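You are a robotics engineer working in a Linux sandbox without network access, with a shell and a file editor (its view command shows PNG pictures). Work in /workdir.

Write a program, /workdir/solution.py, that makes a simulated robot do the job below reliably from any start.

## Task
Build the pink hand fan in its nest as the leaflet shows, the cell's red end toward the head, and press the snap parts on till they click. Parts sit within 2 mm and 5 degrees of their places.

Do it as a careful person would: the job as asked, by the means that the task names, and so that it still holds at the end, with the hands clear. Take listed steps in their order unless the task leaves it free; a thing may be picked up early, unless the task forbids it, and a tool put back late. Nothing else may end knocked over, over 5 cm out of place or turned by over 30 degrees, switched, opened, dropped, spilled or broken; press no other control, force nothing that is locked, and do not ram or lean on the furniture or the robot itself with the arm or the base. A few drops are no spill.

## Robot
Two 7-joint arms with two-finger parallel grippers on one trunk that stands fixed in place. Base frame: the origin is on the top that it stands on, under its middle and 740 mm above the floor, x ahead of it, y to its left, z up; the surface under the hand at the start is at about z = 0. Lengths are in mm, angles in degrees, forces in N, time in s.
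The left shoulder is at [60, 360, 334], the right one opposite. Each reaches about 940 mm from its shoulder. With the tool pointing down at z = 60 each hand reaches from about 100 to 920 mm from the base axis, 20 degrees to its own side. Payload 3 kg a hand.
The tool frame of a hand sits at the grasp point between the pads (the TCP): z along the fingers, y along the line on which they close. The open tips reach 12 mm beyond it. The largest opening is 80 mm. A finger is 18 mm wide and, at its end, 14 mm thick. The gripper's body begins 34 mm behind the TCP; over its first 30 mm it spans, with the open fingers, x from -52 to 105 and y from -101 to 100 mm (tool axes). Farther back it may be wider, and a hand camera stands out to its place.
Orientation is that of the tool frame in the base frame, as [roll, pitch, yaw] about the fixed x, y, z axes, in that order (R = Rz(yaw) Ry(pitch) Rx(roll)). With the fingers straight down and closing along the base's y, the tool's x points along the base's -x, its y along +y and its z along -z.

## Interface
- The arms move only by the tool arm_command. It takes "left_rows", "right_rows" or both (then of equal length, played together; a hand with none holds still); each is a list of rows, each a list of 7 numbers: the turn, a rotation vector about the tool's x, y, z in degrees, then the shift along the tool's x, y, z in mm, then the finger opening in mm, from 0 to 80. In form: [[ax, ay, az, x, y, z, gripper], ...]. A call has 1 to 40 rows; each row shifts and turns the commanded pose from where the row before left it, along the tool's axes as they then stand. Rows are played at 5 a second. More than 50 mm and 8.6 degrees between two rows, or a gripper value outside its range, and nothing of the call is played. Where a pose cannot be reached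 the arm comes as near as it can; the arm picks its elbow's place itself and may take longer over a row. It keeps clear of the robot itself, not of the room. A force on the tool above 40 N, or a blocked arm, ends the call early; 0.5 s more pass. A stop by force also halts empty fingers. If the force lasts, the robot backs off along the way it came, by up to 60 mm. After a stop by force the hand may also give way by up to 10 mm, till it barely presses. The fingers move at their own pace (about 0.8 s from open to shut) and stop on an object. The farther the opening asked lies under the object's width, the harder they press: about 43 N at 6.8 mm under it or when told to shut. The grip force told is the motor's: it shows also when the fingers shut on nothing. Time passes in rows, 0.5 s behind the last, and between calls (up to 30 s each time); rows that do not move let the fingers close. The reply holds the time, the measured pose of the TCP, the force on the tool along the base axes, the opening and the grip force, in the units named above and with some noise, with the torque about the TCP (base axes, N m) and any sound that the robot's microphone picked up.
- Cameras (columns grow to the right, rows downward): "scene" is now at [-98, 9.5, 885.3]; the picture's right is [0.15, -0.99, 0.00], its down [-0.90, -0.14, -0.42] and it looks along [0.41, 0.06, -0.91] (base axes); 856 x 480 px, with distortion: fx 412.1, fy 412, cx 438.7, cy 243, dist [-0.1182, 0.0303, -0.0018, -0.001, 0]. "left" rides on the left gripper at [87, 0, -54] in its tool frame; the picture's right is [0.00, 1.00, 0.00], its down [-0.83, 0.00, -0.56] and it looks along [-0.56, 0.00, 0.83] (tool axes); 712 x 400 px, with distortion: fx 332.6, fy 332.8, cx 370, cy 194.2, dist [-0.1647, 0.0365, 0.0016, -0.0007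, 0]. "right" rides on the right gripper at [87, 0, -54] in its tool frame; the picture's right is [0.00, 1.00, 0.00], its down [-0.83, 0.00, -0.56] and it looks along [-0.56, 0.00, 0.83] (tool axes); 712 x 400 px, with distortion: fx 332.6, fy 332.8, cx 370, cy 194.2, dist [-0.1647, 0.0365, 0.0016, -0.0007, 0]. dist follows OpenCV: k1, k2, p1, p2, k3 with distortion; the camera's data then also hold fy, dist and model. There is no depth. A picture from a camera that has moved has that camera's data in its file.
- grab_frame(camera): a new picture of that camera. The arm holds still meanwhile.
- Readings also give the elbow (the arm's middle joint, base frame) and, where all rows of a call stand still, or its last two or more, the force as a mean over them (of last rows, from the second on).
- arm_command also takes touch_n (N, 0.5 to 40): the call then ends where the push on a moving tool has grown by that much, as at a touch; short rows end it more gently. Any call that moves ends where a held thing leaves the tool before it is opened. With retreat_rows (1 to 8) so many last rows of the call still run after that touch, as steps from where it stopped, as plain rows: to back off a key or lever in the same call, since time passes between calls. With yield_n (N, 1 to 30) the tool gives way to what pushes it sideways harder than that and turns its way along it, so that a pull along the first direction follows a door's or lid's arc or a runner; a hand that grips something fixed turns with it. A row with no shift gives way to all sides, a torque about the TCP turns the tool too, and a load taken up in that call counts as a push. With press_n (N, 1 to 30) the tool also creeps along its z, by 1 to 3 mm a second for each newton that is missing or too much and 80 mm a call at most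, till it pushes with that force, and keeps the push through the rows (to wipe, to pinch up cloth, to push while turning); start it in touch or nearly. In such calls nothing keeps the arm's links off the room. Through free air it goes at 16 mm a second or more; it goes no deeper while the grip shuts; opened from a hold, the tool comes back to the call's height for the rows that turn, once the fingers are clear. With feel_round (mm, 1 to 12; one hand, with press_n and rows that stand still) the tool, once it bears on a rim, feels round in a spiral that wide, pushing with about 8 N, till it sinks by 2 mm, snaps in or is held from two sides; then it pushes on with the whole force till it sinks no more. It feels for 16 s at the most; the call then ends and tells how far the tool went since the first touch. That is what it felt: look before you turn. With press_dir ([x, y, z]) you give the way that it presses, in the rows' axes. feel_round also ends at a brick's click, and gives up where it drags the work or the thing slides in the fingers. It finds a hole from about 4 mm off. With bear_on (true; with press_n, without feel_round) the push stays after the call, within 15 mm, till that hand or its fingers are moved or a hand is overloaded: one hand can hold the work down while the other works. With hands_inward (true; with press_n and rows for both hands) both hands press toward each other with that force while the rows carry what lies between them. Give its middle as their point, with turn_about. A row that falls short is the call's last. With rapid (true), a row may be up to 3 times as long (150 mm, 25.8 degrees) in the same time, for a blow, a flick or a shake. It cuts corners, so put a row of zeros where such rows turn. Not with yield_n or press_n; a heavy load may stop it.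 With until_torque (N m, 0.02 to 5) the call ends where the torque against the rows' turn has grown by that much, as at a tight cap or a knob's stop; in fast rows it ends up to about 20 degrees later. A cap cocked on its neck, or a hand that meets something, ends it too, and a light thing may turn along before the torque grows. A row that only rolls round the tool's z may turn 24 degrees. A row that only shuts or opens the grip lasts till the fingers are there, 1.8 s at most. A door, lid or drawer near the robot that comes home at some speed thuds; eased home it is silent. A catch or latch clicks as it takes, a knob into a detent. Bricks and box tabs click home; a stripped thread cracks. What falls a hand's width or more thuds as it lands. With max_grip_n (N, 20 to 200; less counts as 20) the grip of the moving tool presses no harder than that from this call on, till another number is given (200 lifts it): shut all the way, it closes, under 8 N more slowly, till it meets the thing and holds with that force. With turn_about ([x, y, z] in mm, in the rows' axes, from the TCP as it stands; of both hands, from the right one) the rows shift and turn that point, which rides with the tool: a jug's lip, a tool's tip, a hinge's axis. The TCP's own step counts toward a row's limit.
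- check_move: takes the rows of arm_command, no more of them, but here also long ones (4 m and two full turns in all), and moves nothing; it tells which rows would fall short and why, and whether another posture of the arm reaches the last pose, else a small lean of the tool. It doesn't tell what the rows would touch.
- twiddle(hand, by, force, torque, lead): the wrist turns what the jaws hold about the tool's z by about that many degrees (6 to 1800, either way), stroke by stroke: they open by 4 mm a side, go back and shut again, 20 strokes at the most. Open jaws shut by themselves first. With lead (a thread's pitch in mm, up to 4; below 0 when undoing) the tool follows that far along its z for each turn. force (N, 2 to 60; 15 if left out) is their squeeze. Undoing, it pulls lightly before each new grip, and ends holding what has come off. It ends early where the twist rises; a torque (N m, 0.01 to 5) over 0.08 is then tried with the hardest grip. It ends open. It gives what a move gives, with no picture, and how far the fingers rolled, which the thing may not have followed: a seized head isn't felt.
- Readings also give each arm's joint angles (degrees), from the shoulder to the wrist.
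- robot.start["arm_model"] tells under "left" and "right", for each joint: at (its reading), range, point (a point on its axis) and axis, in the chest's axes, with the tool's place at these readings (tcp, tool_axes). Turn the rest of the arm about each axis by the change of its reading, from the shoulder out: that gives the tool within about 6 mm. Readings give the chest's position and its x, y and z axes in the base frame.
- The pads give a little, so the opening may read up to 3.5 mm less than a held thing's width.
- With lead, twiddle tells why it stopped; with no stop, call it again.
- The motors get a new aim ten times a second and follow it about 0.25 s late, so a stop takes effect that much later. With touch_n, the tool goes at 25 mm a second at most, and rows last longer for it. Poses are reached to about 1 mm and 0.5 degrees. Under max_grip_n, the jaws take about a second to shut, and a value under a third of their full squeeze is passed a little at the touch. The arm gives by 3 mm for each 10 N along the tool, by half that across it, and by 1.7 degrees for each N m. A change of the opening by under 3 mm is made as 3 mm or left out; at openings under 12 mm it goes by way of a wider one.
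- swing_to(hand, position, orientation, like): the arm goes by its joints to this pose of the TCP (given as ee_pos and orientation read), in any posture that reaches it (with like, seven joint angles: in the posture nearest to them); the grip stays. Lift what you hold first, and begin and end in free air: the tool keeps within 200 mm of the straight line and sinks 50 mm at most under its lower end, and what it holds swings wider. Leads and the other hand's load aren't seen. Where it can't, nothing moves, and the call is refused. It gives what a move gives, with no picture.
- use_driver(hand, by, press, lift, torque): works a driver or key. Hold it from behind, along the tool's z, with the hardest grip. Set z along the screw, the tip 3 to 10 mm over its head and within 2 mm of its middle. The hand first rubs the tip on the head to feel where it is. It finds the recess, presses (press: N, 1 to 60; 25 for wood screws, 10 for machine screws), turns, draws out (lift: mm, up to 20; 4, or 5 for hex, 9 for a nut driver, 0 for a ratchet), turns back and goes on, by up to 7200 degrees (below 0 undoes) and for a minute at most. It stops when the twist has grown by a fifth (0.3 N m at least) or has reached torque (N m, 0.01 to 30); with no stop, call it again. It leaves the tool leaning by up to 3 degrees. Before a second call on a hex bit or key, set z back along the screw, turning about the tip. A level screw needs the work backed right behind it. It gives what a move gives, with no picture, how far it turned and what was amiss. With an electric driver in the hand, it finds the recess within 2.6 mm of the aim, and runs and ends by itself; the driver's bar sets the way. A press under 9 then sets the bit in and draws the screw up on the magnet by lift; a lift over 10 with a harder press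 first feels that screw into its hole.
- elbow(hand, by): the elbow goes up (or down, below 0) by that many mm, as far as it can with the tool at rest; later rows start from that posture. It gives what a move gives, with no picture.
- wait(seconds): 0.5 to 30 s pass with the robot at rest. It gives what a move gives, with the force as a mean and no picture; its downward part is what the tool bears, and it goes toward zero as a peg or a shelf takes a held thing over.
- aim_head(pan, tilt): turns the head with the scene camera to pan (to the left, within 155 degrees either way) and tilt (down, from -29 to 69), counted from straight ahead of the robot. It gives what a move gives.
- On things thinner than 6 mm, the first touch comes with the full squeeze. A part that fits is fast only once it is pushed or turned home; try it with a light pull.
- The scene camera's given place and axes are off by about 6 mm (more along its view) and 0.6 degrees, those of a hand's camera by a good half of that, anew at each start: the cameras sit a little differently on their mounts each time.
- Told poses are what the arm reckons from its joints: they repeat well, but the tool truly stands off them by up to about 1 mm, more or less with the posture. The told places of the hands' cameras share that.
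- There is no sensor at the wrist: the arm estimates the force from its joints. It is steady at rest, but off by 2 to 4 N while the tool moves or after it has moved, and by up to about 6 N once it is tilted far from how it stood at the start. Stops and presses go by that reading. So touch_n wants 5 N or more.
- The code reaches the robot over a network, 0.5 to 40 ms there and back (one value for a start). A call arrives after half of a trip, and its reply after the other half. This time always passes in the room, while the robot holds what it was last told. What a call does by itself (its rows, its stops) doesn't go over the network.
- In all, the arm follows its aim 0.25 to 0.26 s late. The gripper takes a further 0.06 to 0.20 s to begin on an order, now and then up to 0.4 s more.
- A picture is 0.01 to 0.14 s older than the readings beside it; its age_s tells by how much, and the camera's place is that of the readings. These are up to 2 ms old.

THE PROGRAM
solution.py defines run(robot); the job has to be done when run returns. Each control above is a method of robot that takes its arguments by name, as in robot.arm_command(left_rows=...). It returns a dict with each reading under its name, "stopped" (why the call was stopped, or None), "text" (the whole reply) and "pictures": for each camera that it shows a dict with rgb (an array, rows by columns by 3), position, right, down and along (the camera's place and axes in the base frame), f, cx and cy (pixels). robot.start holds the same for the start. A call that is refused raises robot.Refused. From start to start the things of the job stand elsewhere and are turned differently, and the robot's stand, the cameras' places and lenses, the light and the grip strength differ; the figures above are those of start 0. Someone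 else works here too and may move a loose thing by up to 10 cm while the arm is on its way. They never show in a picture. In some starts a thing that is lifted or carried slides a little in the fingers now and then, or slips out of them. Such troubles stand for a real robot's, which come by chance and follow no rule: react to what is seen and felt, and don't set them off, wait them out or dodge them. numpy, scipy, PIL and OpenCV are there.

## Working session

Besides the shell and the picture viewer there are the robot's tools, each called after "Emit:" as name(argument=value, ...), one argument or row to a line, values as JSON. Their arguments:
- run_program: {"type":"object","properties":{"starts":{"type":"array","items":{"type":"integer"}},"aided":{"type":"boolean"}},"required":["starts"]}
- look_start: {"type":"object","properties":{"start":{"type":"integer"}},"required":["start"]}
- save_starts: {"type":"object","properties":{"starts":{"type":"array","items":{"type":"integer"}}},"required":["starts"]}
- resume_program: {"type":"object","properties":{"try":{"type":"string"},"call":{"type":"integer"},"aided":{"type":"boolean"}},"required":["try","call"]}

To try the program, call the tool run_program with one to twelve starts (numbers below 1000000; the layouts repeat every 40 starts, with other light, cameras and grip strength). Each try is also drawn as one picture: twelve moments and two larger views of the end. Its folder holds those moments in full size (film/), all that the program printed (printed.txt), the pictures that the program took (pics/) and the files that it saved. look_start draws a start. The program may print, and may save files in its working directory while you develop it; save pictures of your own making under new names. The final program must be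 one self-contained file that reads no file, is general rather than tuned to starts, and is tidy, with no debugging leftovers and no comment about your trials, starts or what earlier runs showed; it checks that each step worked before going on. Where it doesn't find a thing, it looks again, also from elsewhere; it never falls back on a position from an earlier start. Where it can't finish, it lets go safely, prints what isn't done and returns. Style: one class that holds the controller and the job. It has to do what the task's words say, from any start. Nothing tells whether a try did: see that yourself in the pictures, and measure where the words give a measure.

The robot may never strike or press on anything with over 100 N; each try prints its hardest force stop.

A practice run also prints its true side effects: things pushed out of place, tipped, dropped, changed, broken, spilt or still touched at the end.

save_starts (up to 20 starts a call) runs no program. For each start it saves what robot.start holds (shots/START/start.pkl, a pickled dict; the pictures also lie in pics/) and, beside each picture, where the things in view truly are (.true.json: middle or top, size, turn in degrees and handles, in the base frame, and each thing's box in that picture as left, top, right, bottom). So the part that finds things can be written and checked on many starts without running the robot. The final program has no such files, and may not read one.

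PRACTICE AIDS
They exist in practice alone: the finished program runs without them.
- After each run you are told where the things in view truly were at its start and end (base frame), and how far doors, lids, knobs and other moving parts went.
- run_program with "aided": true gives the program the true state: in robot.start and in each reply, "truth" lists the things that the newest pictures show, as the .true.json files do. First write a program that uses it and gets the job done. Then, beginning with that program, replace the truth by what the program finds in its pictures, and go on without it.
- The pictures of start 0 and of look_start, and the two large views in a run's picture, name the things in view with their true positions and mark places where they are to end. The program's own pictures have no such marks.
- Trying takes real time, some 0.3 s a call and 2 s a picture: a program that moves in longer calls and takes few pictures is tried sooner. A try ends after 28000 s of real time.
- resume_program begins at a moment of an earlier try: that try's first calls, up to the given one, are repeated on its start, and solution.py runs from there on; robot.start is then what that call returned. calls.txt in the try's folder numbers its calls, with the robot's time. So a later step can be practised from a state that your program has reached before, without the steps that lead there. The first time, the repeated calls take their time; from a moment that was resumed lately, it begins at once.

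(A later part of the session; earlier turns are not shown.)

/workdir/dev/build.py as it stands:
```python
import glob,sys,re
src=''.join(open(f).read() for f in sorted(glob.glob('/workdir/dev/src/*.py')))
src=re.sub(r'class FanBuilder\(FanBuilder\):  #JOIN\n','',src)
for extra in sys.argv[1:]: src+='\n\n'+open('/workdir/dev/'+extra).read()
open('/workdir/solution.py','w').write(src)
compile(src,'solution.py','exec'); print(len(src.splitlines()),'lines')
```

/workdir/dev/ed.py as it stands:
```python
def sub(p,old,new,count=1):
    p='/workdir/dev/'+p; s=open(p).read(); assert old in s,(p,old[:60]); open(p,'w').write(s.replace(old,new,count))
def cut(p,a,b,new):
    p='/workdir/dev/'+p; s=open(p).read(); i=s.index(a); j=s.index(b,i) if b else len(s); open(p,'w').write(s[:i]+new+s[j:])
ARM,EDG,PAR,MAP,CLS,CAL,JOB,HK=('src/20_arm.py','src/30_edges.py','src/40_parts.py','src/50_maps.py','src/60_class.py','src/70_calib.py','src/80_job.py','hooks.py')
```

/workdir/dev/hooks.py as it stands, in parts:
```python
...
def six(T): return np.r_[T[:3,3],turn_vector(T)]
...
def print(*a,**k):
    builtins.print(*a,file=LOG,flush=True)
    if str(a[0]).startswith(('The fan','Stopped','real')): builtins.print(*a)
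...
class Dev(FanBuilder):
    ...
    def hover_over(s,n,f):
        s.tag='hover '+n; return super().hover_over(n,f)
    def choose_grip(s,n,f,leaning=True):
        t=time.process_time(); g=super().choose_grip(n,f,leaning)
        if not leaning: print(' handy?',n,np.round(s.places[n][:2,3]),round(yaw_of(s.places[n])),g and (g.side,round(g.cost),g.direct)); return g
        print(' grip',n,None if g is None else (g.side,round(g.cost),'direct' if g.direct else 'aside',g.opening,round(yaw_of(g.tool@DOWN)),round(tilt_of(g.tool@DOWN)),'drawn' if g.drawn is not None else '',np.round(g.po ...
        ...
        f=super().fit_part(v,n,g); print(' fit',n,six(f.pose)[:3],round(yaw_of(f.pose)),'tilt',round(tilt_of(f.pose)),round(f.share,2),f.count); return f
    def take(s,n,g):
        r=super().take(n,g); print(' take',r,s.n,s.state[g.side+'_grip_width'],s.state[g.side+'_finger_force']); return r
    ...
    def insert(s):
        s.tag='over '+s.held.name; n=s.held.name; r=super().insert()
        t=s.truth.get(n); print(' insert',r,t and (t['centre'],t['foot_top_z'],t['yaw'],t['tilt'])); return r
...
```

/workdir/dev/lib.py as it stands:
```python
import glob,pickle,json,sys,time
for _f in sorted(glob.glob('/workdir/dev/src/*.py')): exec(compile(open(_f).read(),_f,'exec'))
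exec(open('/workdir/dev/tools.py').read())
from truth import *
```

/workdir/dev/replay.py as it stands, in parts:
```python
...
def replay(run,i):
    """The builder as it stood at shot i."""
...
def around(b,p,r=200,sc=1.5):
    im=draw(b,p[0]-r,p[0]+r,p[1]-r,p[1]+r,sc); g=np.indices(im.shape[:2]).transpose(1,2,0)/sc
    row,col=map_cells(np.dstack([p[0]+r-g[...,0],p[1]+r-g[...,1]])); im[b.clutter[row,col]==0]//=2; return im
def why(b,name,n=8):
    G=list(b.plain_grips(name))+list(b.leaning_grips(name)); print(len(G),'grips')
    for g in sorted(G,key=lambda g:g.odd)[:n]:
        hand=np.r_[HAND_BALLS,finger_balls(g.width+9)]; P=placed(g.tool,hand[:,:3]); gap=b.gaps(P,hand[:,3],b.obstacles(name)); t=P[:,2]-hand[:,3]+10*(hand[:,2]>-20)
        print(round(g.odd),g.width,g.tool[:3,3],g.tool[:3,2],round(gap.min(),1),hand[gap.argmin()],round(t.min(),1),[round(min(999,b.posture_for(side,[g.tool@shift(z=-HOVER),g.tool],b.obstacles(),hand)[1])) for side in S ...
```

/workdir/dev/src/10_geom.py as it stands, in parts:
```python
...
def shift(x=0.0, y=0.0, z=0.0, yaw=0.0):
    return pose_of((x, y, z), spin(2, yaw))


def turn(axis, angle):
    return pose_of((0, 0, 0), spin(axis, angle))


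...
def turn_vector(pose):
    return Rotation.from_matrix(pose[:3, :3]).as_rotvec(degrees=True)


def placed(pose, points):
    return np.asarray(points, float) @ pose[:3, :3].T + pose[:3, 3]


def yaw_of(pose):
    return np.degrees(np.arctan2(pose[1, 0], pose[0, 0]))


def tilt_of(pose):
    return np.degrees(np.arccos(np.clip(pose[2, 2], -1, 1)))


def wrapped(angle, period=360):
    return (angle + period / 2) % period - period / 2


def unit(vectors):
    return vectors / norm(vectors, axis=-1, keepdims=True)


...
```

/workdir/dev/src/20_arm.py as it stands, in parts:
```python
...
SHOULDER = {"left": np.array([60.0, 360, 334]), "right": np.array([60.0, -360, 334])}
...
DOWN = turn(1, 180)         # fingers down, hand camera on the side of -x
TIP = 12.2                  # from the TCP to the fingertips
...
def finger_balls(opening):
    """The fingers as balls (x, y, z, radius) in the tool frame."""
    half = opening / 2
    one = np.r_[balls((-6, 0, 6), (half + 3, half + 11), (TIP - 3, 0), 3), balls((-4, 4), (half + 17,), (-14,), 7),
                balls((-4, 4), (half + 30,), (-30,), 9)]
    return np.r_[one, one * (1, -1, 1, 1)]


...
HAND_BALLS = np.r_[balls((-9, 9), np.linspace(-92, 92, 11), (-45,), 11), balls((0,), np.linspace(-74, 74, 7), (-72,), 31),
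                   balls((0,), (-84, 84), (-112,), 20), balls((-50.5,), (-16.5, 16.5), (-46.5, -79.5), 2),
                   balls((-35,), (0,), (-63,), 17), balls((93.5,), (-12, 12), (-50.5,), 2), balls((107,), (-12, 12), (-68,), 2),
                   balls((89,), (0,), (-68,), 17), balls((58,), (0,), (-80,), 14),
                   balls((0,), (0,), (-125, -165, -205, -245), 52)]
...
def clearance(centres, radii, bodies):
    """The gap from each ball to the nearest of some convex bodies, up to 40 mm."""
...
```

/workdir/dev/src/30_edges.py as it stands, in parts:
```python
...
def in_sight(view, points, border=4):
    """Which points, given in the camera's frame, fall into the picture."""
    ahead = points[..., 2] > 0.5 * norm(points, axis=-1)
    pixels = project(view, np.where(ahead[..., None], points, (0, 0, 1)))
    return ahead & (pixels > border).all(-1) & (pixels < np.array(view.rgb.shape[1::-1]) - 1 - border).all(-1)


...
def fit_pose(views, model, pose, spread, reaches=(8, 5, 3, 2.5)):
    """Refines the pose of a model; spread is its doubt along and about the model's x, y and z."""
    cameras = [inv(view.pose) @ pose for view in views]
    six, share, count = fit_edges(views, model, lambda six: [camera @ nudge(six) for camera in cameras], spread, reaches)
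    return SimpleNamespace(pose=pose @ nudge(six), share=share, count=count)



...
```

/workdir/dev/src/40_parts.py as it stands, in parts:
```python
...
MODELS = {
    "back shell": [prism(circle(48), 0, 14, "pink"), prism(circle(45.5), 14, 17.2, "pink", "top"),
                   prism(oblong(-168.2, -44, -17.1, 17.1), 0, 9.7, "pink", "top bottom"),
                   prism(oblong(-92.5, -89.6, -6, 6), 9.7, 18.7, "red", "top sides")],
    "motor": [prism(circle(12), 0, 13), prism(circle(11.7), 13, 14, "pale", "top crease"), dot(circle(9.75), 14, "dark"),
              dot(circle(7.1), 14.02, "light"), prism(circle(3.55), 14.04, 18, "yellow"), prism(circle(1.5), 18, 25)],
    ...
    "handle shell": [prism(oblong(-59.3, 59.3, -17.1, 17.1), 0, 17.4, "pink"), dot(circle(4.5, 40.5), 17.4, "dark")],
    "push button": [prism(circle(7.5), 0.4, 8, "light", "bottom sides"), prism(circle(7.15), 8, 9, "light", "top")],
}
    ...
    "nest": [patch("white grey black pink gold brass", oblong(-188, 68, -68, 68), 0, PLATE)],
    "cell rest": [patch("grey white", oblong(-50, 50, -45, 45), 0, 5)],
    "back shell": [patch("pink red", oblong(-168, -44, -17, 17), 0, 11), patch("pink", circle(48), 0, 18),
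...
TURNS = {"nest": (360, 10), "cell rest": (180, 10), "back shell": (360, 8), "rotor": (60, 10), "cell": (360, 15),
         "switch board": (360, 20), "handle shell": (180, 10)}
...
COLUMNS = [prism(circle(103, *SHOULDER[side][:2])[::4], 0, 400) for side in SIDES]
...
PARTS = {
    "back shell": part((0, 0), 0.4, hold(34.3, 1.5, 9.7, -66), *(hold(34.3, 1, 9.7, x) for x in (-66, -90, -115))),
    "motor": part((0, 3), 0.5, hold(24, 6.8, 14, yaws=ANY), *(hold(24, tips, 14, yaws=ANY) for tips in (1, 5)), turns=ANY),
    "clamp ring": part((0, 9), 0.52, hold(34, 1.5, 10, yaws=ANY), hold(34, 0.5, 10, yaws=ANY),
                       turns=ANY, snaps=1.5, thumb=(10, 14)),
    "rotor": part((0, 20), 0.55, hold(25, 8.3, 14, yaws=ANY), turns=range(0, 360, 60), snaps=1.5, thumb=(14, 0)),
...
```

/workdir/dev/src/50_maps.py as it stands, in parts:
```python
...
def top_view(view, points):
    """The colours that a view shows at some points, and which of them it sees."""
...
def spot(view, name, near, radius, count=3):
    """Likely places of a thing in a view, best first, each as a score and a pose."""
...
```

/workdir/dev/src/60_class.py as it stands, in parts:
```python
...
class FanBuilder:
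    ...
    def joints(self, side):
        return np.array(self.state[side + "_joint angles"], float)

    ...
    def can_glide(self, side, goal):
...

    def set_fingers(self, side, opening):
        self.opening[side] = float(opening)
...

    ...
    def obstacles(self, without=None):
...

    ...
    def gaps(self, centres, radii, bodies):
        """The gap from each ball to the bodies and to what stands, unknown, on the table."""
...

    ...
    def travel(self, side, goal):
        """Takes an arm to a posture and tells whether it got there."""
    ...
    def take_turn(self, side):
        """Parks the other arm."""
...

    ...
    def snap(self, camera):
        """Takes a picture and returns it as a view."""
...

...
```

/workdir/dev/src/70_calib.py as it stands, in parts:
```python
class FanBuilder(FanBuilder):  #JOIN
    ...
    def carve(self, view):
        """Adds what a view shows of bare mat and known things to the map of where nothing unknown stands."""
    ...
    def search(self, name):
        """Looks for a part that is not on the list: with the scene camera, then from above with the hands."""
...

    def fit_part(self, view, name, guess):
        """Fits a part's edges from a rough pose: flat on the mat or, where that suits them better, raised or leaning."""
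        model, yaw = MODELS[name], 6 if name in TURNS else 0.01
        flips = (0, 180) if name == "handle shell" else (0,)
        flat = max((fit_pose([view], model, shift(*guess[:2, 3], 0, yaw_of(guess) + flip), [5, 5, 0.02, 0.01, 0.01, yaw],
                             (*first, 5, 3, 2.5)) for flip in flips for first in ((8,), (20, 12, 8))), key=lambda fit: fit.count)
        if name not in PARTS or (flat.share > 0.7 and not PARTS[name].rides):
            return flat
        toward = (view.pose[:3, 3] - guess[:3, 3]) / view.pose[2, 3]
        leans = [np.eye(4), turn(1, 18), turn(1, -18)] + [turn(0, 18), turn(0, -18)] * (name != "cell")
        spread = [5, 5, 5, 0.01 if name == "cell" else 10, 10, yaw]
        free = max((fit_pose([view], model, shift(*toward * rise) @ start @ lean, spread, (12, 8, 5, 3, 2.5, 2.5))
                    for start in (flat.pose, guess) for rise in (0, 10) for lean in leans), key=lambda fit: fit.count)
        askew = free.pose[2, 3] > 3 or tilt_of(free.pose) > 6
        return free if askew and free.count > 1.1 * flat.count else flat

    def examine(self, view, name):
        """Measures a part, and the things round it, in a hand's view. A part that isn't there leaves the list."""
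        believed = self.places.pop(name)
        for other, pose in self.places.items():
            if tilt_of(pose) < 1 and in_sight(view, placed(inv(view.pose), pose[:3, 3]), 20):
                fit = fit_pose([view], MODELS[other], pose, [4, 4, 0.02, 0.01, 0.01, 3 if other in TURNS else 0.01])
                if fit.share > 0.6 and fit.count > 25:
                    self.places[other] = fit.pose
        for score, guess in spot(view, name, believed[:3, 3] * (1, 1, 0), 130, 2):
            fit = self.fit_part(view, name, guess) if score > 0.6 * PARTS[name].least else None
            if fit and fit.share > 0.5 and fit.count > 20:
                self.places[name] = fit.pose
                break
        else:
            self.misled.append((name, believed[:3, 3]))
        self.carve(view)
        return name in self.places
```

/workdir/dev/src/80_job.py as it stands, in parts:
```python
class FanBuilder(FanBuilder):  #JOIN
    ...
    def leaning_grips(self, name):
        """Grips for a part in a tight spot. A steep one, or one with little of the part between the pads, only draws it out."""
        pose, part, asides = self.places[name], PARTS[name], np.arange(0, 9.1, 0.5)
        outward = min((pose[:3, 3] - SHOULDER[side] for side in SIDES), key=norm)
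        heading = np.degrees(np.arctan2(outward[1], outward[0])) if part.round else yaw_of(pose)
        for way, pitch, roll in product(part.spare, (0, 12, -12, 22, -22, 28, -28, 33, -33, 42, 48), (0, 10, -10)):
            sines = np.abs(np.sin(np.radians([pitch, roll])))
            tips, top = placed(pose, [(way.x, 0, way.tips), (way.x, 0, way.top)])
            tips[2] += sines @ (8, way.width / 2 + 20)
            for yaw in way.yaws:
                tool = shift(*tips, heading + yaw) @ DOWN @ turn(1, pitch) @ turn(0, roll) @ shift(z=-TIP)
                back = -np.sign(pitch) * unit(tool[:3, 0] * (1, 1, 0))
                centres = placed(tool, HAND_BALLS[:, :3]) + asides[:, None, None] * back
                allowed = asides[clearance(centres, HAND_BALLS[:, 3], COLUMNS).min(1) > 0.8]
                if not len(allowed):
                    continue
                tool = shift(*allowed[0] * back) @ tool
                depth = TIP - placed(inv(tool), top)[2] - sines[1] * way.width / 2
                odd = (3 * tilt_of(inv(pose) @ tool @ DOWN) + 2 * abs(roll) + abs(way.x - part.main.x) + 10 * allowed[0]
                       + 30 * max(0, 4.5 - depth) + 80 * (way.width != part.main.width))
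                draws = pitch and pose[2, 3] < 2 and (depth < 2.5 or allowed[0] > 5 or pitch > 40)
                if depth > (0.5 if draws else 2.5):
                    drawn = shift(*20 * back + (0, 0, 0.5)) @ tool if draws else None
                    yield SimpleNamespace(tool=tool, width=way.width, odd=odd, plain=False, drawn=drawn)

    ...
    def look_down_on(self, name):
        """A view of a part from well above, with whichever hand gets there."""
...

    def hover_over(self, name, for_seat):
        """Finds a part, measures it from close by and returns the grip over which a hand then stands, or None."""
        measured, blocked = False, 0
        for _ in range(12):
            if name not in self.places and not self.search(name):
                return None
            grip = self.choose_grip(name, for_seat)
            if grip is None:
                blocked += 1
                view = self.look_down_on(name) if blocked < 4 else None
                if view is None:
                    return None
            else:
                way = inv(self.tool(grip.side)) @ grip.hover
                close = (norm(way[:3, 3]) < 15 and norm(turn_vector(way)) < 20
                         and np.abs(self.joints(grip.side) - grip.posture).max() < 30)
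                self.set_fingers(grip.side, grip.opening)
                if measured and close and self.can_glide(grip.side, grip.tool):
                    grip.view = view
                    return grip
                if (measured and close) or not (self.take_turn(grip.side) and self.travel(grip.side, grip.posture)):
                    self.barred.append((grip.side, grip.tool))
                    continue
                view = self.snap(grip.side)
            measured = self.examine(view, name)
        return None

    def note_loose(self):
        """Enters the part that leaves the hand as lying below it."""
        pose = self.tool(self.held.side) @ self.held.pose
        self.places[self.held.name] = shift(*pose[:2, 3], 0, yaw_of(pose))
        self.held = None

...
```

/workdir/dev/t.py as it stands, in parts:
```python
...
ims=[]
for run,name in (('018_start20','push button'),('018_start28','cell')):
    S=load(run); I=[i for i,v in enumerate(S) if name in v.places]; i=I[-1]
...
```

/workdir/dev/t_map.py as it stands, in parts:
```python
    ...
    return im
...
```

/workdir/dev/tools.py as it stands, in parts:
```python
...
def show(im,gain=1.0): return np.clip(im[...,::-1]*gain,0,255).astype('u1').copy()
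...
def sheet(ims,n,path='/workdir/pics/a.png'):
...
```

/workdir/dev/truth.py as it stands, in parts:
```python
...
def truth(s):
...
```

```bash
cd /workdir/dev
python - <<'E'
from ed import *
cut(CAL,'    def fit_part(self',None,'''    def fit_part(self, view, name, guess):
        """Fits a part's edges from a rough pose: flat on the mat or, where that suits them better, raised or leaning."""
        model, yaw = MODELS[name], 6 if name in TURNS else 0.01
        guesses = [guess] + [guess @ shift(yaw=180)] * (name in ("handle shell", "switch board"))
        flat = max((fit_pose([view], model, shift(*start[:2, 3], 0, yaw_of(start)), [5, 5, 0.02, 0.01, 0.01, yaw],
                             (*first, 5, 3, 2.5)) for start in guesses for first in ((8,), (20, 12, 8))),
                   key=lambda fit: fit.count)
        if flat.share > 0.75 and not PARTS[name].rides:
            return flat
        toward = (view.pose[:3, 3] - guess[:3, 3]) / view.pose[2, 3]
        leans = [np.eye(4), turn(1, 18), turn(1, -18)] + [turn(0, 18), turn(0, -18)] * (name != "cell")
        spread = [5, 5, 5, 0.01 if name == "cell" else 10, 10, yaw]
        free = max((fit_pose([view], model, shift(*toward * rise) @ start @ lean, spread, (12, 8, 5, 3, 2.5, 2.5))
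                    for start in (flat.pose, *guesses) for rise in (0, 10) for lean in leans), key=lambda fit: fit.count)
        askew = free.pose[2, 3] > 3 or tilt_of(free.pose) > 6
        return free if askew and free.count > 1.1 * flat.count else flat

    def examine(self, view, name):
        """Measures a part, and the things round it, in a hand's view. A part that isn't there leaves the list.

        Tells whether the measure is sure: a good fit, or one that bears out what was believed.
        """
        believed, sure = self.places.pop(name), False
        for other, pose in self.places.items():
            if tilt_of(pose) < 1 and in_sight(view, placed(inv(view.pose), pose[:3, 3]), 20):
                fit = fit_pose([view], MODELS[other], pose, [4, 4, 0.02, 0.01, 0.01, 3 if other in TURNS else 0.01])
                if fit.share > 0.6 and fit.count > 25:
                    self.places[other] = fit.pose
        for score, guess in spot(view, name, believed[:3, 3] * (1, 1, 0), 130, 2):
            fit = self.fit_part(view, name, guess) if score > 0.6 * PARTS[name].least else None
            if fit and fit.share > 0.5 and fit.count > 20:
                self.places[name], change = fit.pose, inv(believed) @ fit.pose
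                turned = abs(wrapped(yaw_of(change), 360 if name == "handle shell" else TURNS.get(name, (1,))[0]))
                sure = fit.share > 0.7 or (norm(change[:3, 3]) < 3 and max(turned, tilt_of(change)) < 6)
                break
        else:
            self.misled.append((name, believed[:3, 3]))
        self.carve(view)
        return sure
''')
cut(JOB,'    def hover_over(self','    def note_loose','''    def hover_over(self, name, for_seat):
        """Finds a part, measures it from close by and returns the grip over which a hand then stands, or None."""
        view, sure, blocked = None, False, 0
        for _ in range(14):
            if name not in self.places and not self.search(name):
                return None
            grip = self.choose_grip(name, for_seat)
            there = grip is not None and view is not None and self.stands_over(grip)
            if grip is None or (there and not sure):
                blocked += grip is None
                view = self.look_down_on(name) if blocked < 4 else None
                if view is None and grip is None:
                    return None
            else:
                self.set_fingers(grip.side, grip.opening)
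                if there and self.can_glide(grip.side, grip.tool):
                    grip.view = view
                    return grip
                if there or not (self.take_turn(grip.side) and self.travel(grip.side, grip.posture)):
                    self.barred.append((grip.side, grip.tool))
                    continue
                view = self.snap(grip.side)
            sure = view is not None and self.examine(view, name)
        return None

    def stands_over(self, grip):
        way = inv(self.tool(grip.side)) @ grip.hover
        return (norm(way[:3, 3]) < 15 and norm(turn_vector(way)) < 20
                and np.abs(self.joints(grip.side) - grip.posture).max() < 30)

''')
sub(JOB,'''            for yaw in way.yaws:
                tool = shift(*tips, heading + yaw) @ DOWN''','''            for yaw, skew in product(way.yaws, (0, 10, -10) if abs(pitch) > 25 else (0,)):
                tool = shift(*tips, heading + yaw + skew) @ DOWN''')
sub(JOB,"+ 2 * abs(roll) + abs(way.x","+ 2 * abs(roll) + 3 * abs(skew) + abs(way.x")
sub(HK,"    def take(s,n,g):","    def examine(s,v,n):\n        r=super().examine(v,n)\n        if not r: print(' unsure',n,n in s.places)\n        return r\n    def take(s,n,g):")
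E
cat > /tmp/a.py <<'E'
import sys; sys.path.insert(0,'/workdir/dev')
from replay import *
for run,i,name in (('018_start20',46,'push button'),('018_start28',-1,'cell')):
    b,S=replay(run,i); t=S[i].truth[name]; print(t['centre'],t['yaw'],b.places.get(name) is not None and six(b.places[name]))
    b.places[name]=shift(*t['centre'][:2],0,t['yaw']+90); t0=time.time(); g=b.choose_grip(name,True); print(g and (g.side,g.cost,g.width,g.tool[:3,3],g.tool[:3,2]),time.time()-t0); why(b,name,12)
E
python /tmp/a.py
```

```text
[152.0, -297.0, 5.0] -110.0 [ 152.27 -295.53    0.      0.     -0.     -0.  ]
None 0.47103309631347656
1 grips
217 15 [ 160.37 -291.27   14.89] [-0.45 -0.31 -0.84] -6.4 [107. -12. -68.   2.] 4.3 [108, 337]
[109.0, -257.0, 9.0] -90.0 [ 108.4  -257.34   -0.      0.     -0.     -0.51]
('left', np.float64(719.221966908683), 18, array([ 141.01, -255.41,   16.09]), array([-0.54, -0.09, -0.84])) 0.710146427154541
6 grips
177 18 [ 141.01 -255.41   16.09] [-0.54 -0.09 -0.84] 35.0 [-6.  24.5  9.2  3. ] 5.5 [97, 999]
220 18 [ 140.93 -255.43   15.61] [-0.73 -0.13 -0.67] 27.4 [  0.    24.67 -72.    31.  ] 7.2 [91, 83]
247 18 [ 145.03 -254.7    16.03] [-0.46 -0.08 -0.88] 37.9 [ -9.   73.6 -45.   11. ] 12.1 [99, 999]
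259 65 [ 109.   -242.36   17.59] [-0.   -0.54 -0.84] 9.8 [ -6.  -48.    9.2   3. ] 7.0 [87, 999]
264 65 [ 111.11 -245.04   17.59] [-0.09 -0.54 -0.84] 14.7 [ -6.  -40.    9.2   3. ] 7.0 [82, 999]
273 18 [ 137.19 -253.93   20.9 ] [-0.43 -0.25 -0.87] 27.7 [ 89.   0. -68.  17.] 13.3 [122, 999]
```

```bash
cd /workdir/dev; cat > /tmp/a.py <<'E'
import sys; sys.path.insert(0,'/workdir/dev')
from replay import *
b,S=replay('018_start20',46); name='push button'; t=S[46].truth[name]; p=np.array([152.2,-296.5,0]); b.places[name]=shift(*p)
print(six(b.places['cell rest']))
out=p-SHOULDER['right']; heading=np.degrees(np.arctan2(out[1],out[0])); others=b.obstacles(name); res=[]
hand=np.r_[HAND_BALLS,finger_balls(24)]
for pitch,roll,skew,lift in product((-30,-33,-36,-39),(-20,-10,0,10,20),range(-25,26,5),(0,2)):
    sines=np.abs(np.sin(np.radians([pitch,roll]))); tips=p+(0,0,0.3+lift+sines@(8,7.5+12))
    tool=shift(*tips,heading+180+skew)@DOWN@turn(1,pitch)@turn(0,roll)@shift(z=-TIP)
    back=-np.sign(pitch)*unit(tool[:3,0]*(1,1,0)); A=np.arange(0,14,.5)
    ok=A[clearance(placed(tool,HAND_BALLS[:,:3])+A[:,None,None]*back,HAND_BALLS[:,3],COLUMNS).min(1)>0.8]
    if not len(ok): continue
    tool=shift(*ok[0]*back)@tool; P=placed(tool,hand[:,:3]); gap=b.gaps(P,hand[:,3],others).min(); low=(P[:,2]-hand[:,3]); depth=TIP-placed(inv(tool),p+(0,0,9))[2]
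    res.append((ok[0],pitch,roll,skew,lift,round(gap,1),round(low[hand[:,2]<-20].min(),1),round(low[hand[:,2]>-20].min(),1),round(depth,1)))
for r in sorted(r for r in res if r[5]>0 and r[6]>1.5)[:15]: print(r)
print(sorted(res)[:3])
v=[v for v in S if v.camera!='scene' and 'cell rest' in v.places and in_sight(v,placed(inv(v.pose),v.places['cell rest'][:3,3]),80)]
v=min(v,key=lambda v:norm(v.pose[:3,3]-v.places['cell rest'][:3,3])); R=v.places['cell rest']
ims=[]
for z in (5,18):
    g=np.indices((500,500)).transpose(1,2,0)/4.0; P=placed(R,np.dstack([g[...,1]-62.5,62.5-g[...,0],0*g[...,0]+z])); c,seen=top_view(v,P); im=show(c*seen[...,None],1.3)
    for k in range(-60,61,10): cv2.line(im,(250+4*k,0),(250+4*k,8),(0,0,255),1); cv2.line(im,(0,250+4*k),(8,250+4*k),(0,0,255),1)
    ims.append(im)
ims.append(cv2.resize(around(b,p,160,2),(500,500))); sheet(ims,3)
E
python /tmp/a.py
```

```text
[ 237.2  -185.94    0.      0.      0.      0.  ]
(np.float64(0.0), -33, -20, -25, 0, np.float64(4.1), np.float64(4.4), np.float64(0.8), np.float64(-1.8))
(np.float64(0.0), -33, -20, -25, 2, np.float64(6.1), np.float64(6.4), np.float64(2.8), np.float64(-3.4))
(np.float64(0.5), -33, -20, -20, 0, np.float64(4.1), np.float64(4.4), np.float64(0.8), np.float64(-2.1))
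(np.float64(0.5), -33, -20, -20, 2, np.float64(4.6), np.float64(6.4), np.float64(2.8), np.float64(-3.7))
(np.float64(1.0), -36, -10, -25, 2, np.float64(11.3), np.float64(1.7), np.float64(3.0), np.float64(-1.7))
(np.float64(1.0), -36, -10, -20, 2, np.float64(5.1), np.float64(1.7), np.float64(3.0), np.float64(-1.7))
(np.float64(1.5), -36, 10, -5, 2, np.float64(1.5), np.float64(1.7), np.float64(3.0), np.float64(-2.0))
(np.float64(2.0), -33, 20, 10, 2, np.float64(0.5), np.float64(6.4), np.float64(2.8), np.float64(-4.4))
(np.float64(2.5), -33, 20, 5, 0, np.float64(4.1), np.float64(4.4), np.float64(0.8), np.float64(-3.1))
(np.float64(2.5), -33, 20, 5, 2, np.float64(4.7), np.float64(6.4), np.float64(2.8), np.float64(-4.7))
(np.float64(3.0), -33, 10, 0, 0, np.float64(2.7), np.float64(5.2), np.float64(0.9), np.float64(-0.8))
(np.float64(3.0), -33, 10, 0, 2, np.float64(2.7), np.float64(7.2), np.float64(2.9), np.float64(-2.5))
(np.float64(3.0), -33, 20, 0, 0, np.float64(4.1), np.float64(4.4), np.float64(0.8), np.float64(-3.4))
(np.float64(3.0), -33, 20, 0, 2, np.float64(6.1), np.float64(6.4), np.float64(2.8), np.float64(-4.9))
(np.float64(4.0), -36, 10, -10, 2, np.float64(8.0), np.float64(1.7), np.float64(3.0), np.float64(-3.4))
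[(np.float64(0.0), -39, -20, -25, 0, np.float64(2.2), np.float64(-6.2), np.float64(1.3), np.float64(-2.2)), (np.float64(0.0), -39, -20, -25, 2, np.float64(2.2), np.float64(-4.2), np.float64(3.3), np.float64(-3.7)), (np.float64(0.0), -39, -20, -20, 0, np.float64(-7.3), np.float64(-6.2), np.float64(1.3), np.float64(-2.2))]
```

View /workdir/pics/a.png

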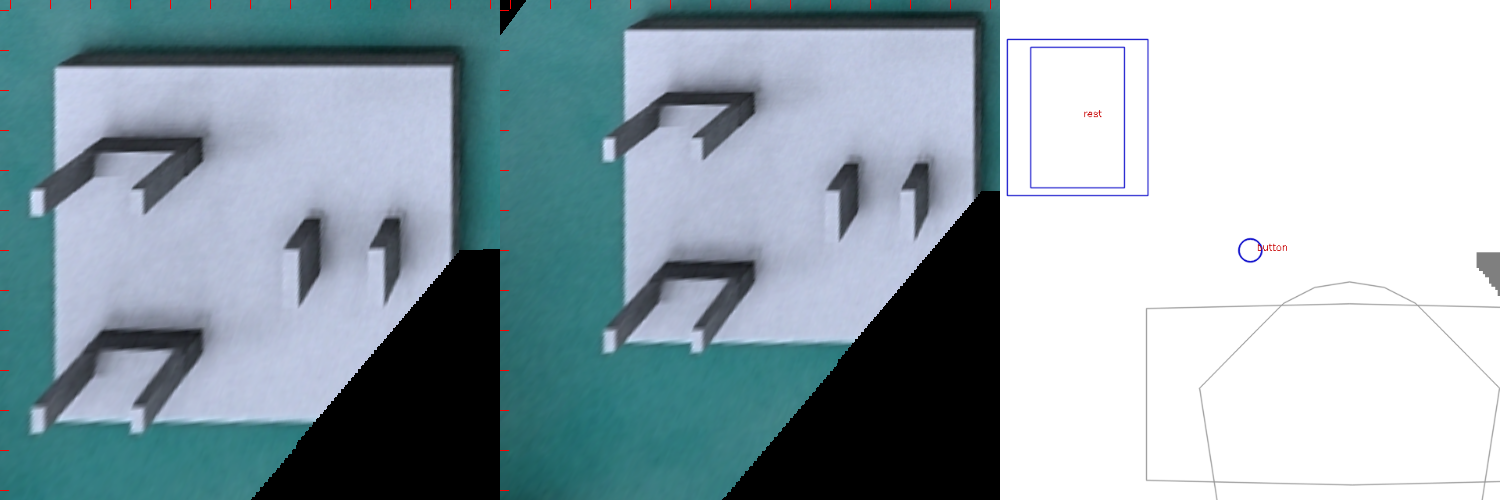

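```bash
cd /workdir/dev
python t_plan.py 0 3 9 2>&1 | cut -c1-200; python build.py hooks.py
```

```text
0 lr badge:lA504,t12 board:rA586,t0 handle:r296,t0 10
3 lr [cell up:r111] motor:lA481,t12 7
9 lr cell:lA624,t10 handle:r266,t0 8
1593 lines
```

Emit:
run_program(
  starts=[40,41,42,43,44,45,48,49,50,51,52,53],
  aided=true,
)

```text
start 40: the program ran to its end; ended at 568 s after 449 calls; force stops 2, the hardest at 55 N; side effects: none; picture: runs/022_start40/film.png
truly, at the start (base frame, mm): fan back shell middle [221.0, 248.0, 10.0], turned -90.0 degrees; small fan motor middle [367.0, -139.0, 13.0], turned 31.0 degrees; switch board middle [151.0, 32.0, 10.0], turned -8.0 degrees; motor clamp ring middle [340.0, -82.0, 5.0], turned 143.0 degrees; six-bladed rotor middle [338.0, -265.0, 7.0], turned 21.0 degrees; front guard middle [406.0, 361.0, 16.0], turned -105.0 degrees; guard badge middle [140.0, -240.0, 5.0], turned 80.0 degrees; rechargeable cell middle [262.0, -23.0, 9.0], turned 106.0 degrees; handle shell middle [277.0, 399.0, 9.0], turned -19.0 degrees; push button middle [208.0, -196.0, 5.0], turned -66.0 degrees; hand fan leaflet middle [560.0, 47.0, 133.0], turned -89.0 degrees
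truly, at the end (base frame, mm): fan back shell middle [304.0, 80.0, 20.0], turned -90.0 degrees; switch board middle [292.0, 80.0, 34.0], turned -89.0 degrees; motor clamp ring middle [364.0, 79.0, 24.0], turned 142.0 degrees; six-bladed rotor middle [364.0, 79.0, 37.0], turned 91.0 degrees; front guard middle [364.0, 79.0, 40.0], turned -146.0 degrees; guard badge middle [364.0, 79.0, 53.0], turned 174.0 degrees; handle shell middle [255.0, 80.0, 29.0], turned -91.0 degrees; push button middle [296.0, 81.0, 43.0], turned 95.0 degrees
The fan is built.
real 630 cpu 73

start 41: the program ran to its end; ended at 39 s after 20 calls; force stops 0; side effects: none; picture: runs/022_start41/film.png
truly, at the start (base frame, mm): fan back shell middle [292.0, 597.0, 10.0], turned 92.0 degrees; small fan motor middle [201.0, 20.0, 13.0], turned 104.0 degrees; switch board middle [189.0, 495.0, 10.0], turned -96.0 degrees; motor clamp ring middle [413.0, 218.0, 5.0], turned 90.0 degrees; six-bladed rotor middle [386.0, 119.0, 7.0], turned -103.0 degrees; front guard middle [422.0, 842.0, 16.0], turned -20.0 degrees; guard badge middle [58.0, 188.0, 5.0], turned -56.0 degrees; rechargeable cell middle [436.0, 282.0, 9.0], turned 45.0 degrees; handle shell middle [156.0, 733.0, 9.0], turned -35.0 degrees; push button middle [160.0, 157.0, 5.0], turned -120.0 degrees; unfinished fan middle [381.0, -63.0, 34.0], turned -93.0 degrees; unfinished fan middle [466.0, -148.0, 34.0], turned -87.0 degrees; hand fan leaflet middle [594.0, 402.0, 133.0], turned -89.0 degrees; unfinished fan middle [466.0, -228.0, 34.0], turned -92.0 degrees; unfinished fan middle [291.0, -149.0, 34.0], turned -85.0 degrees; cell rest middle [288.0, 265.0, 9.0], turned -90.0 degrees
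truly, at the end (base frame, mm): fan back shell middle [292.0, 597.0, 10.0], turned 92.0 degrees; small fan motor middle [201.0, 20.0, 13.0], turned 104.0 degrees; switch board middle [189.0, 495.0, 10.0], turned -96.0 degrees; motor clamp ring middle [413.0, 218.0, 5.0], turned 90.0 degrees; six-bladed rotor middle [386.0, 119.0, 7.0], turned -103.0 degrees; guard badge middle [58.0, 188.0, 5.0], turned -56.0 degrees; rechargeable cell middle [436.0, 282.0, 9.0], turned 45.0 degrees; handle shell middle [156.0, 733.0, 9.0], turned -35.0 degrees; push button middle [160.0, 157.0, 5.0], turned -120.0 degrees; cell rest middle [288.0, 265.0, 9.0], turned -90.0 degrees; hand fan leaflet middle [594.0, 402.0, 133.0], turned -89.0 degrees
Stopped: an arm finds no way to its parking place. Not fitted: back shell, motor, clamp ring, rotor, front guard, badge, cell, switch board, handle shell, push button.
real 34 cpu 6

start 42: the program ran to its end; ended at 515 s after 419 calls; force stops 0; side effects: none; picture: runs/022_start42/film.png
truly, at the start (base frame, mm): fan back shell middle [349.0, 194.0, 10.0], turned 86.0 degrees; small fan motor middle [406.0, -166.0, 13.0], turned -104.0 degrees; switch board middle [423.0, -291.0, 10.0], turned 19.0 degrees; motor clamp ring middle [465.0, -138.0, 5.0], turned 31.0 degrees; six-bladed rotor middle [242.0, -289.0, 7.0], turned -57.0 degrees; front guard middle [234.0, 328.0, 16.0], turned 68.0 degrees; guard badge middle [174.0, -123.0, 5.0], turned 18.0 degrees; rechargeable cell middle [331.0, -30.0, 19.0], turned 167.0 degrees; handle shell middle [554.0, 366.0, 9.0], turned -55.0 degrees; push button middle [475.0, -237.0, 5.0], turned 84.0 degrees; hand fan leaflet middle [619.0, 21.0, 133.0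], turned -91.0 degrees; unfinished fan middle [381.0, -463.0, 34.0], turned -93.0 degrees; unfinished fan middle [466.0, -547.0, 34.0], turned -87.0 degrees; unfinished fan middle [466.0, -628.0, 34.0], turned -92.0 degrees; unfinished fan middle [291.0, -549.0, 34.0], turned -85.0 degrees; cell rest middle [288.0, -135.0, 9.0], turned -90.0 degrees
truly, at the end (base frame, mm): fan back shell middle [354.0, 29.0, 20.0], turned -90.0 degrees; six-bladed rotor middle [413.0, 30.0, 37.0], turned 28.0 degrees; front guard middle [414.0, 29.0, 40.0], turned -72.0 degrees; guard badge middle [414.0, 29.0, 53.0], turned 98.0 degrees; rechargeable cell middle [288.0, 29.0, 25.0], turned -89.0 degrees; handle shell middle [305.0, 29.0, 29.0], turned -90.0 degrees; push button middle [346.0, 30.0, 43.0], turned 64.0 degrees
The fan is built.
real 572 cpu 49

start 43: the program ran to its end; ended at 552 s after 449 calls; force stops 0; side effects: none; picture: runs/022_start43/film.png
truly, at the start (base frame, mm): fan back shell middle [366.0, 215.0, 10.0], turned -85.0 degrees; small fan motor middle [104.0, -220.0, 13.0], turned -98.0 degrees; switch board middle [257.0, -257.0, 10.0], turned -152.0 degrees; motor clamp ring middle [423.0, -330.0, 5.0], turned 14.0 degrees; six-bladed rotor middle [294.0, -320.0, 7.0], turned -110.0 degrees; front guard middle [538.0, 393.0, 16.0], turned -160.0 degrees; guard badge middle [407.0, -227.0, 5.0], turned 151.0 degrees; rechargeable cell middle [396.0, 26.0, 19.0], turned -65.0 degrees; handle shell middle [361.0, 375.0, 9.0], turned -18.0 degrees; push button middle [455.0, -107.0, 5.0], turned -35.0 degrees; hand fan leaflet middle [610.0, 54.0, 133.0], turned -88.0 degrees; unfinished fan middle [381.0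, -463.0, 34.0], turned -93.0 degrees; unfinished fan middle [466.0, -548.0, 34.0], turned -87.0 degrees; cell rest middle [288.0, -135.0, 9.0], turned -90.0 degrees; unfinished fan middle [291.0, -549.0, 34.0], turned -85.0 degrees; unfinished fan middle [466.0, -628.0, 34.0], turned -92.0 degrees
truly, at the end (base frame, mm): fan back shell middle [354.0, 30.0, 20.0], turned -90.0 degrees; switch board middle [342.0, 30.0, 34.0], turned -90.0 degrees; six-bladed rotor middle [414.0, 29.0, 37.0], turned -30.0 degrees; front guard middle [414.0, 29.0, 40.0], turned -100.0 degrees; guard badge middle [414.0, 29.0, 53.0], turned 170.0 degrees; rechargeable cell middle [288.0, 30.0, 25.0], turned -91.0 degrees; handle shell middle [305.0, 30.0, 29.0], turned -90.0 degrees; push button middle [346.0, 30.0, 43.0], turned -15.0 degrees
The fan is built.
real 615 cpu 56

start 44: the program ran to its end; ended at 723 s after 520 calls; force stops 1, the hardest at 40 N; side effects: none; picture: runs/022_start44/film.png
truly, at the start (base frame, mm): fan back shell middle [267.0, 193.0, 10.0], turned -97.0 degrees; small fan motor middle [183.0, -255.0, 13.0], turned -90.0 degrees; switch board middle [368.0, -349.0, 16.0], turned -122.0 degrees; motor clamp ring middle [47.0, -85.0, 5.0], turned 50.0 degrees; six-bladed rotor middle [321.0, -243.0, 7.0], turned 18.0 degrees; front guard middle [505.0, 345.0, 16.0], turned -177.0 degrees; guard badge middle [259.0, -343.0, 5.0], turned -112.0 degrees; rechargeable cell middle [343.0, -100.0, 9.0], turned 178.0 degrees; handle shell middle [44.0, 191.0, 9.0], turned -49.0 degrees; push button middle [352.0, -344.0, 5.0], turned -14.0 degrees; hand fan leaflet middle [519.0, 30.0, 133.0], turned -90.0 degrees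; unfinished fan middle [366.0, -548.0, 34.0], turned -87.0 degrees; unfinished fan middle [281.0, -463.0, 34.0], turned -93.0 degrees; unfinished fan middle [366.0, -628.0, 34.0], turned -92.0 degrees; cell rest middle [188.0, -135.0, 9.0], turned -90.0 degrees; unfinished fan middle [191.0, -549.0, 34.0], turned -85.0 degrees
truly, at the end (base frame, mm): fan back shell middle [254.0, 30.0, 20.0], turned -90.0 degrees; switch board middle [242.0, 29.0, 34.0], turned -91.0 degrees; motor clamp ring middle [314.0, 29.0, 24.0], turned -81.0 degrees; six-bladed rotor middle [314.0, 30.0, 37.0], turned 27.0 degrees; front guard middle [314.0, 29.0, 40.0], turned -121.0 degrees; guard badge middle [314.0, 29.0, 53.0], turned 7.0 degrees; rechargeable cell middle [188.0, 30.0, 24.0], turned -90.0 degrees; handle shell middle [205.0, 30.0, 29.0], turned -90.0 degrees; push button middle [246.0, 29.0, 43.0], turned -151.0 degrees
The fan is built.
real 807 cpu 148

start 45: the program ran to its end; ended at 592 s after 453 calls; force stops 0; side effects: none; picture: runs/022_start45/film.png
truly, at the start (base frame, mm): fan back shell middle [255.0, 537.0, 10.0], turned -85.0 degrees; small fan motor middle [380.0, 152.0, 13.0], turned 159.0 degrees; switch board middle [346.0, 64.0, 10.0], turned 50.0 degrees; motor clamp ring middle [463.0, 161.0, 5.0], turned -54.0 degrees; six-bladed rotor middle [407.0, -30.0, 7.0], turned -5.0 degrees; front guard middle [377.0, 731.0, 16.0], turned 35.0 degrees; guard badge middle [115.0, 90.0, 5.0], turned -126.0 degrees; rechargeable cell middle [124.0, 6.0, 9.0], turned 99.0 degrees; handle shell middle [472.0, 603.0, 9.0], turned 99.0 degrees; push button middle [423.0, 235.0, 5.0], turned 5.0 degrees; hand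 fan leaflet middle [627.0, 330.0, 133.0], turned -90.0 degrees; unfinished fan middle [381.0, -163.0, 34.0], turned -93.0 degrees; cell rest middle [288.0, 165.0, 9.0], turned -90.0 degrees; unfinished fan middle [466.0, -248.0, 34.0], turned -87.0 degrees
truly, at the end (base frame, mm): fan back shell middle [354.0, 330.0, 20.0], turned -90.0 degrees; six-bladed rotor middle [413.0, 330.0, 37.0], turned 29.0 degrees; front guard middle [414.0, 330.0, 40.0], turned -6.0 degrees; guard badge middle [414.0, 330.0, 53.0], turned 34.0 degrees; rechargeable cell middle [288.0, 330.0, 24.0], turned -90.0 degrees; handle shell middle [305.0, 330.0, 29.0], turned -90.0 degrees; push button middle [346.0, 331.0, 43.0], turned -96.0 degrees
The fan is built.
real 655 cpu 66

start 48: the program ran to its end; ended at 549 s after 442 calls; force stops 0; side effects: none; picture: runs/022_start48/film.png
truly, at the start (base frame, mm): fan back shell middle [328.0, 114.0, 10.0], turned -102.0 degrees; small fan motor middle [380.0, -349.0, 13.0], turned 98.0 degrees; switch board middle [452.0, -212.0, 10.0], turned -141.0 degrees; motor clamp ring middle [149.0, -139.0, 5.0], turned 32.0 degrees; six-bladed rotor middle [492.0, -431.0, 7.0], turned 73.0 degrees; front guard middle [517.0, 266.0, 16.0], turned -135.0 degrees; guard badge middle [178.0, -234.0, 5.0], turned 38.0 degrees; rechargeable cell middle [474.0, -119.0, 19.0], turned 167.0 degrees; handle shell middle [221.0, 278.0, 9.0], turned -156.0 degrees; push button middle [383.0, -215.0, 5.0], turned -61.0 degrees; hand fan leaflet middle [627.0, -70.0, 133.0], turned -90.0 degrees; cell rest middle [288.0, -235.0, 9.0], turned -90.0 degrees; unfinished fan middle [381.0, -563.0, 34.0], turned -93.0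 degrees
truly, at the end (base frame, mm): fan back shell middle [354.0, -70.0, 20.0], turned -90.0 degrees; switch board middle [342.0, -70.0, 34.0], turned -90.0 degrees; motor clamp ring middle [414.0, -71.0, 24.0], turned 112.0 degrees; six-bladed rotor middle [414.0, -70.0, 37.0], turned 94.0 degrees; front guard middle [414.0, -71.0, 40.0], turned -115.0 degrees; guard badge middle [414.0, -71.0, 53.0], turned 138.0 degrees; rechargeable cell middle [288.0, -70.0, 24.0], turned -90.0 degrees; handle shell middle [305.0, -70.0, 29.0], turned -90.0 degrees; push button middle [346.0, -70.0, 43.0], turned -21.0 degrees
The fan is built.
real 618 cpu 64

start 49: the program ran to its end; ended at 566 s after 462 calls; force stops 1, the hardest at 40 N; side effects: none; picture: runs/022_start49/film.png
truly, at the start (base frame, mm): fan back shell middle [361.0, 213.0, 10.0], turned -102.0 degrees; small fan motor middle [412.0, -299.0, 13.0], turned 78.0 degrees; switch board middle [217.0, -228.0, 10.0], turned 97.0 degrees; motor clamp ring middle [425.0, -78.0, 5.0], turned 73.0 degrees; six-bladed rotor middle [550.0, -281.0, 7.0], turned 82.0 degrees; front guard middle [466.0, 361.0, 16.0], turned -76.0 degrees; guard badge middle [137.0, -80.0, 5.0], turned 129.0 degrees; rechargeable cell middle [290.0, -384.0, 9.0], turned -91.0 degrees; handle shell middle [260.0, 352.0, 9.0], turned -124.0 degrees; push button middle [191.0, 84.0, 5.0], turned 25.0 degrees; hand fan leaflet middle [627.0, 30.0, 133.0], turned -90.0 degrees; unfinished fan middle [381.0, -463.0, 34.0], turned -93.0 degrees; unfinished fan middle [466.0, -547.0, 34.0], turned -87.0 degrees
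truly, at the end (base frame, mm): fan back shell middle [353.0, 30.0, 20.0], turned -90.0 degrees; switch board middle [342.0, 30.0, 34.0], turned -90.0 degrees; six-bladed rotor middle [413.0, 30.0, 37.0], turned 150.0 degrees; front guard middle [413.0, 30.0, 40.0], turned -76.0 degrees; guard badge middle [413.0, 30.0, 53.0], turned 129.0 degrees; rechargeable cell middle [287.0, 30.0, 24.0], turned -90.0 degrees; handle shell middle [305.0, 30.0, 29.0], turned -90.0 degrees; push button middle [346.0, 30.0, 43.0], turned -175.0 degrees
The fan is built.
real 647 cpu 69

start 50: the program ran to its end; ended at 89 s after 47 calls; force stops 20, the hardest at 66 N; side effects: none; picture: runs/022_start50/film.png
truly, at the start (base frame, mm): fan back shell middle [307.0, 236.0, 10.0], turned -82.0 degrees; small fan motor middle [357.0, -206.0, 13.0], turned -144.0 degrees; switch board middle [307.0, -262.0, 10.0], turned -88.0 degrees; motor clamp ring middle [392.0, -24.0, 5.0], turned -104.0 degrees; six-bladed rotor middle [42.0, -204.0, 7.0], turned -46.0 degrees; front guard middle [373.0, 409.0, 16.0], turned -30.0 degrees; guard badge middle [113.0, 25.0, 5.0], turned -159.0 degrees; rechargeable cell middle [361.0, -86.0, 9.0], turned -43.0 degrees; handle shell middle [27.0, 206.0, 9.0], turned 10.0 degrees; push button middle [381.0, -279.0, 5.0], turned 60.0 degrees; hand fan leaflet middle [556.0, 70.0, 133.0], turned -88.0 degrees; unfinished fan middle [416.0, -497.0, 34.0], turned -87.0 degrees; unfinished fan middle [331.0, -413.0, 34.0], turned -93.0 degrees
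truly, at the end (base frame, mm): fan back shell middle [157.0, 395.0, 10.0], turned -11.0 degrees; small fan motor middle [425.0, -286.0, 13.0], turned -81.0 degrees; switch board middle [329.0, -311.0, 10.0], turned -52.0 degrees; motor clamp ring middle [392.0, -24.0, 5.0], turned -104.0 degrees; six-bladed rotor middle [42.0, -204.0, 7.0], turned -46.0 degrees; front guard middle [378.0, 574.0, 16.0], turned -49.0 degrees; guard badge middle [54.0, 33.0, 5.0], turned -136.0 degrees; rechargeable cell middle [383.0, -107.0, 9.0], turned 137.0 degrees; handle shell middle [26.0, 207.0, 9.0], turned 8.0 degrees; push button middle [381.0, -279.0, 5.0], turned 60.0 degrees
Stopped: the back shell was not found or can't be reached. Not fitted: back shell, motor, clamp ring, rotor, front guard, badge, cell, switch board, handle shell, push button.
real 138 cpu 25

start 51: the program ran to its end; ended at 522 s after 432 calls; force stops 0; side effects: none; picture: runs/022_start51/film.png
truly, at the start (base frame, mm): fan back shell middle [373.0, 203.0, 10.0], turned -93.0 degrees; small fan motor middle [383.0, -315.0, 13.0], turned 179.0 degrees; switch board middle [350.0, -260.0, 10.0], turned 112.0 degrees; motor clamp ring middle [340.0, -230.0, 5.0], turned -40.0 degrees; six-bladed rotor middle [125.0, -150.0, 7.0], turned 29.0 degrees; front guard middle [456.0, 390.0, 16.0], turned -167.0 degrees; guard badge middle [217.0, -302.0, 5.0], turned 60.0 degrees; rechargeable cell middle [346.0, -10.0, 19.0], turned -162.0 degrees; handle shell middle [308.0, 384.0, 9.0], turned -175.0 degrees; push button middle [485.0, -213.0, 5.0], turned -158.0 degrees; hand fan leaflet middle [613.0, 30.0, 133.0], turned -92.0 degrees; unfinished fan middle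 [381.0, -463.0, 34.0], turned -93.0 degrees; unfinished fan middle [466.0, -547.0, 34.0], turned -87.0 degrees; cell rest middle [288.0, -135.0, 9.0], turned -90.0 degrees
truly, at the end (base frame, mm): fan back shell middle [353.0, 30.0, 20.0], turned -90.0 degrees; switch board middle [342.0, 30.0, 34.0], turned -90.0 degrees; six-bladed rotor middle [414.0, 30.0, 37.0], turned 91.0 degrees; front guard middle [413.0, 30.0, 40.0], turned 133.0 degrees; guard badge middle [413.0, 30.0, 53.0], turned -161.0 degrees; rechargeable cell middle [287.0, 30.0, 24.0], turned 90.0 degrees; handle shell middle [305.0, 30.0, 29.0], turned -90.0 degrees; push button middle [346.0, 30.0, 43.0], turned 22.0 degrees
The fan is built.
real 587 cpu 55

start 52: the program ran to its end; ended at 620 s after 517 calls; force stops 0; side effects: none; picture: runs/022_start52/film.png
truly, at the start (base frame, mm): fan back shell middle [364.0, 71.0, 10.0], turned -107.0 degrees; small fan motor middle [459.0, -219.0, 13.0], turned 113.0 degrees; switch board middle [487.0, -373.0, 10.0], turned 88.0 degrees; motor clamp ring middle [276.0, -334.0, 5.0], turned -137.0 degrees; six-bladed rotor middle [570.0, -372.0, 7.0], turned -121.0 degrees; front guard middle [407.0, 220.0, 16.0], turned -97.0 degrees; guard badge middle [416.0, -363.0, 5.0], turned 106.0 degrees; rechargeable cell middle [104.0, -165.0, 9.0], turned -29.0 degrees; handle shell middle [233.0, 255.0, 9.0], turned 73.0 degrees; push button middle [315.0, -434.0, 5.0], turned 48.0 degrees; hand fan leaflet middle [627.0, -70.0, 133.0], turned -90.0 degrees; unfinished fan middle [381.0, -563.0, 34.0], turned -93.0 degrees; unfinished fan middle [466.0, -648.0, 34.0], turned -87.0 degrees; unfinished fan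 middle [291.0, -649.0, 34.0], turned -85.0 degrees; cell rest middle [288.0, -235.0, 9.0], turned -90.0 degrees; unfinished fan middle [466.0, -728.0, 34.0], turned -92.0 degrees
truly, at the end (base frame, mm): fan back shell middle [354.0, -69.0, 20.0], turned -90.0 degrees; switch board middle [342.0, -69.0, 34.0], turned -89.0 degrees; six-bladed rotor middle [414.0, -69.0, 37.0], turned -151.0 degrees; front guard middle [414.0, -69.0, 40.0], turned -157.0 degrees; guard badge middle [414.0, -69.0, 53.0], turned 146.0 degrees; rechargeable cell middle [288.0, -70.0, 25.0], turned -90.0 degrees; handle shell middle [305.0, -70.0, 29.0], turned -90.0 degrees; push button middle [346.0, -69.0, 43.0], turned -11.0 degrees
The fan is built.
real 682 cpu 85

start 53: the program ran to its end; ended at 580 s after 471 calls; force stops 1, the hardest at 46 N; side effects: none; picture: runs/022_start53/film.png
truly, at the start (base frame, mm): fan back shell middle [289.0, 215.0, 10.0], turned -111.0 degrees; small fan motor middle [79.0, -145.0, 13.0], turned 157.0 degrees; switch board middle [331.0, 90.0, 20.0], turned 162.0 degrees; motor clamp ring middle [226.0, -241.0, 5.0], turned 166.0 degrees; six-bladed rotor middle [471.0, -288.0, 7.0], turned -75.0 degrees; front guard middle [266.0, 426.0, 16.0], turned -166.0 degrees; guard badge middle [424.0, -169.0, 5.0], turned -58.0 degrees; rechargeable cell middle [311.0, 11.0, 19.0], turned 10.0 degrees; handle shell middle [531.0, 375.0, 9.0], turned -129.0 degrees; push button middle [186.0, 103.0, 5.0], turned 53.0 degrees; hand fan leaflet middle [608.0, 31.0, 133.0], turned -87.0 degrees; cell rest middle [288.0, -135.0, 9.0], turned -90.0 degrees; unfinished fan middle [381.0, -463.0, 34.0], turned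 -93.0 degrees
truly, at the end (base frame, mm): fan back shell middle [354.0, 30.0, 20.0], turned -90.0 degrees; six-bladed rotor middle [414.0, 29.0, 37.0], turned -91.0 degrees; front guard middle [414.0, 30.0, 40.0], turned -164.0 degrees; guard badge middle [414.0, 30.0, 53.0], turned -35.0 degrees; rechargeable cell middle [288.0, 30.0, 24.0], turned -90.0 degrees; handle shell middle [305.0, 30.0, 29.0], turned -90.0 degrees; push button middle [346.0, 30.0, 43.0], turned -27.0 degrees
The fan is built.
real 645 cpu 73
```

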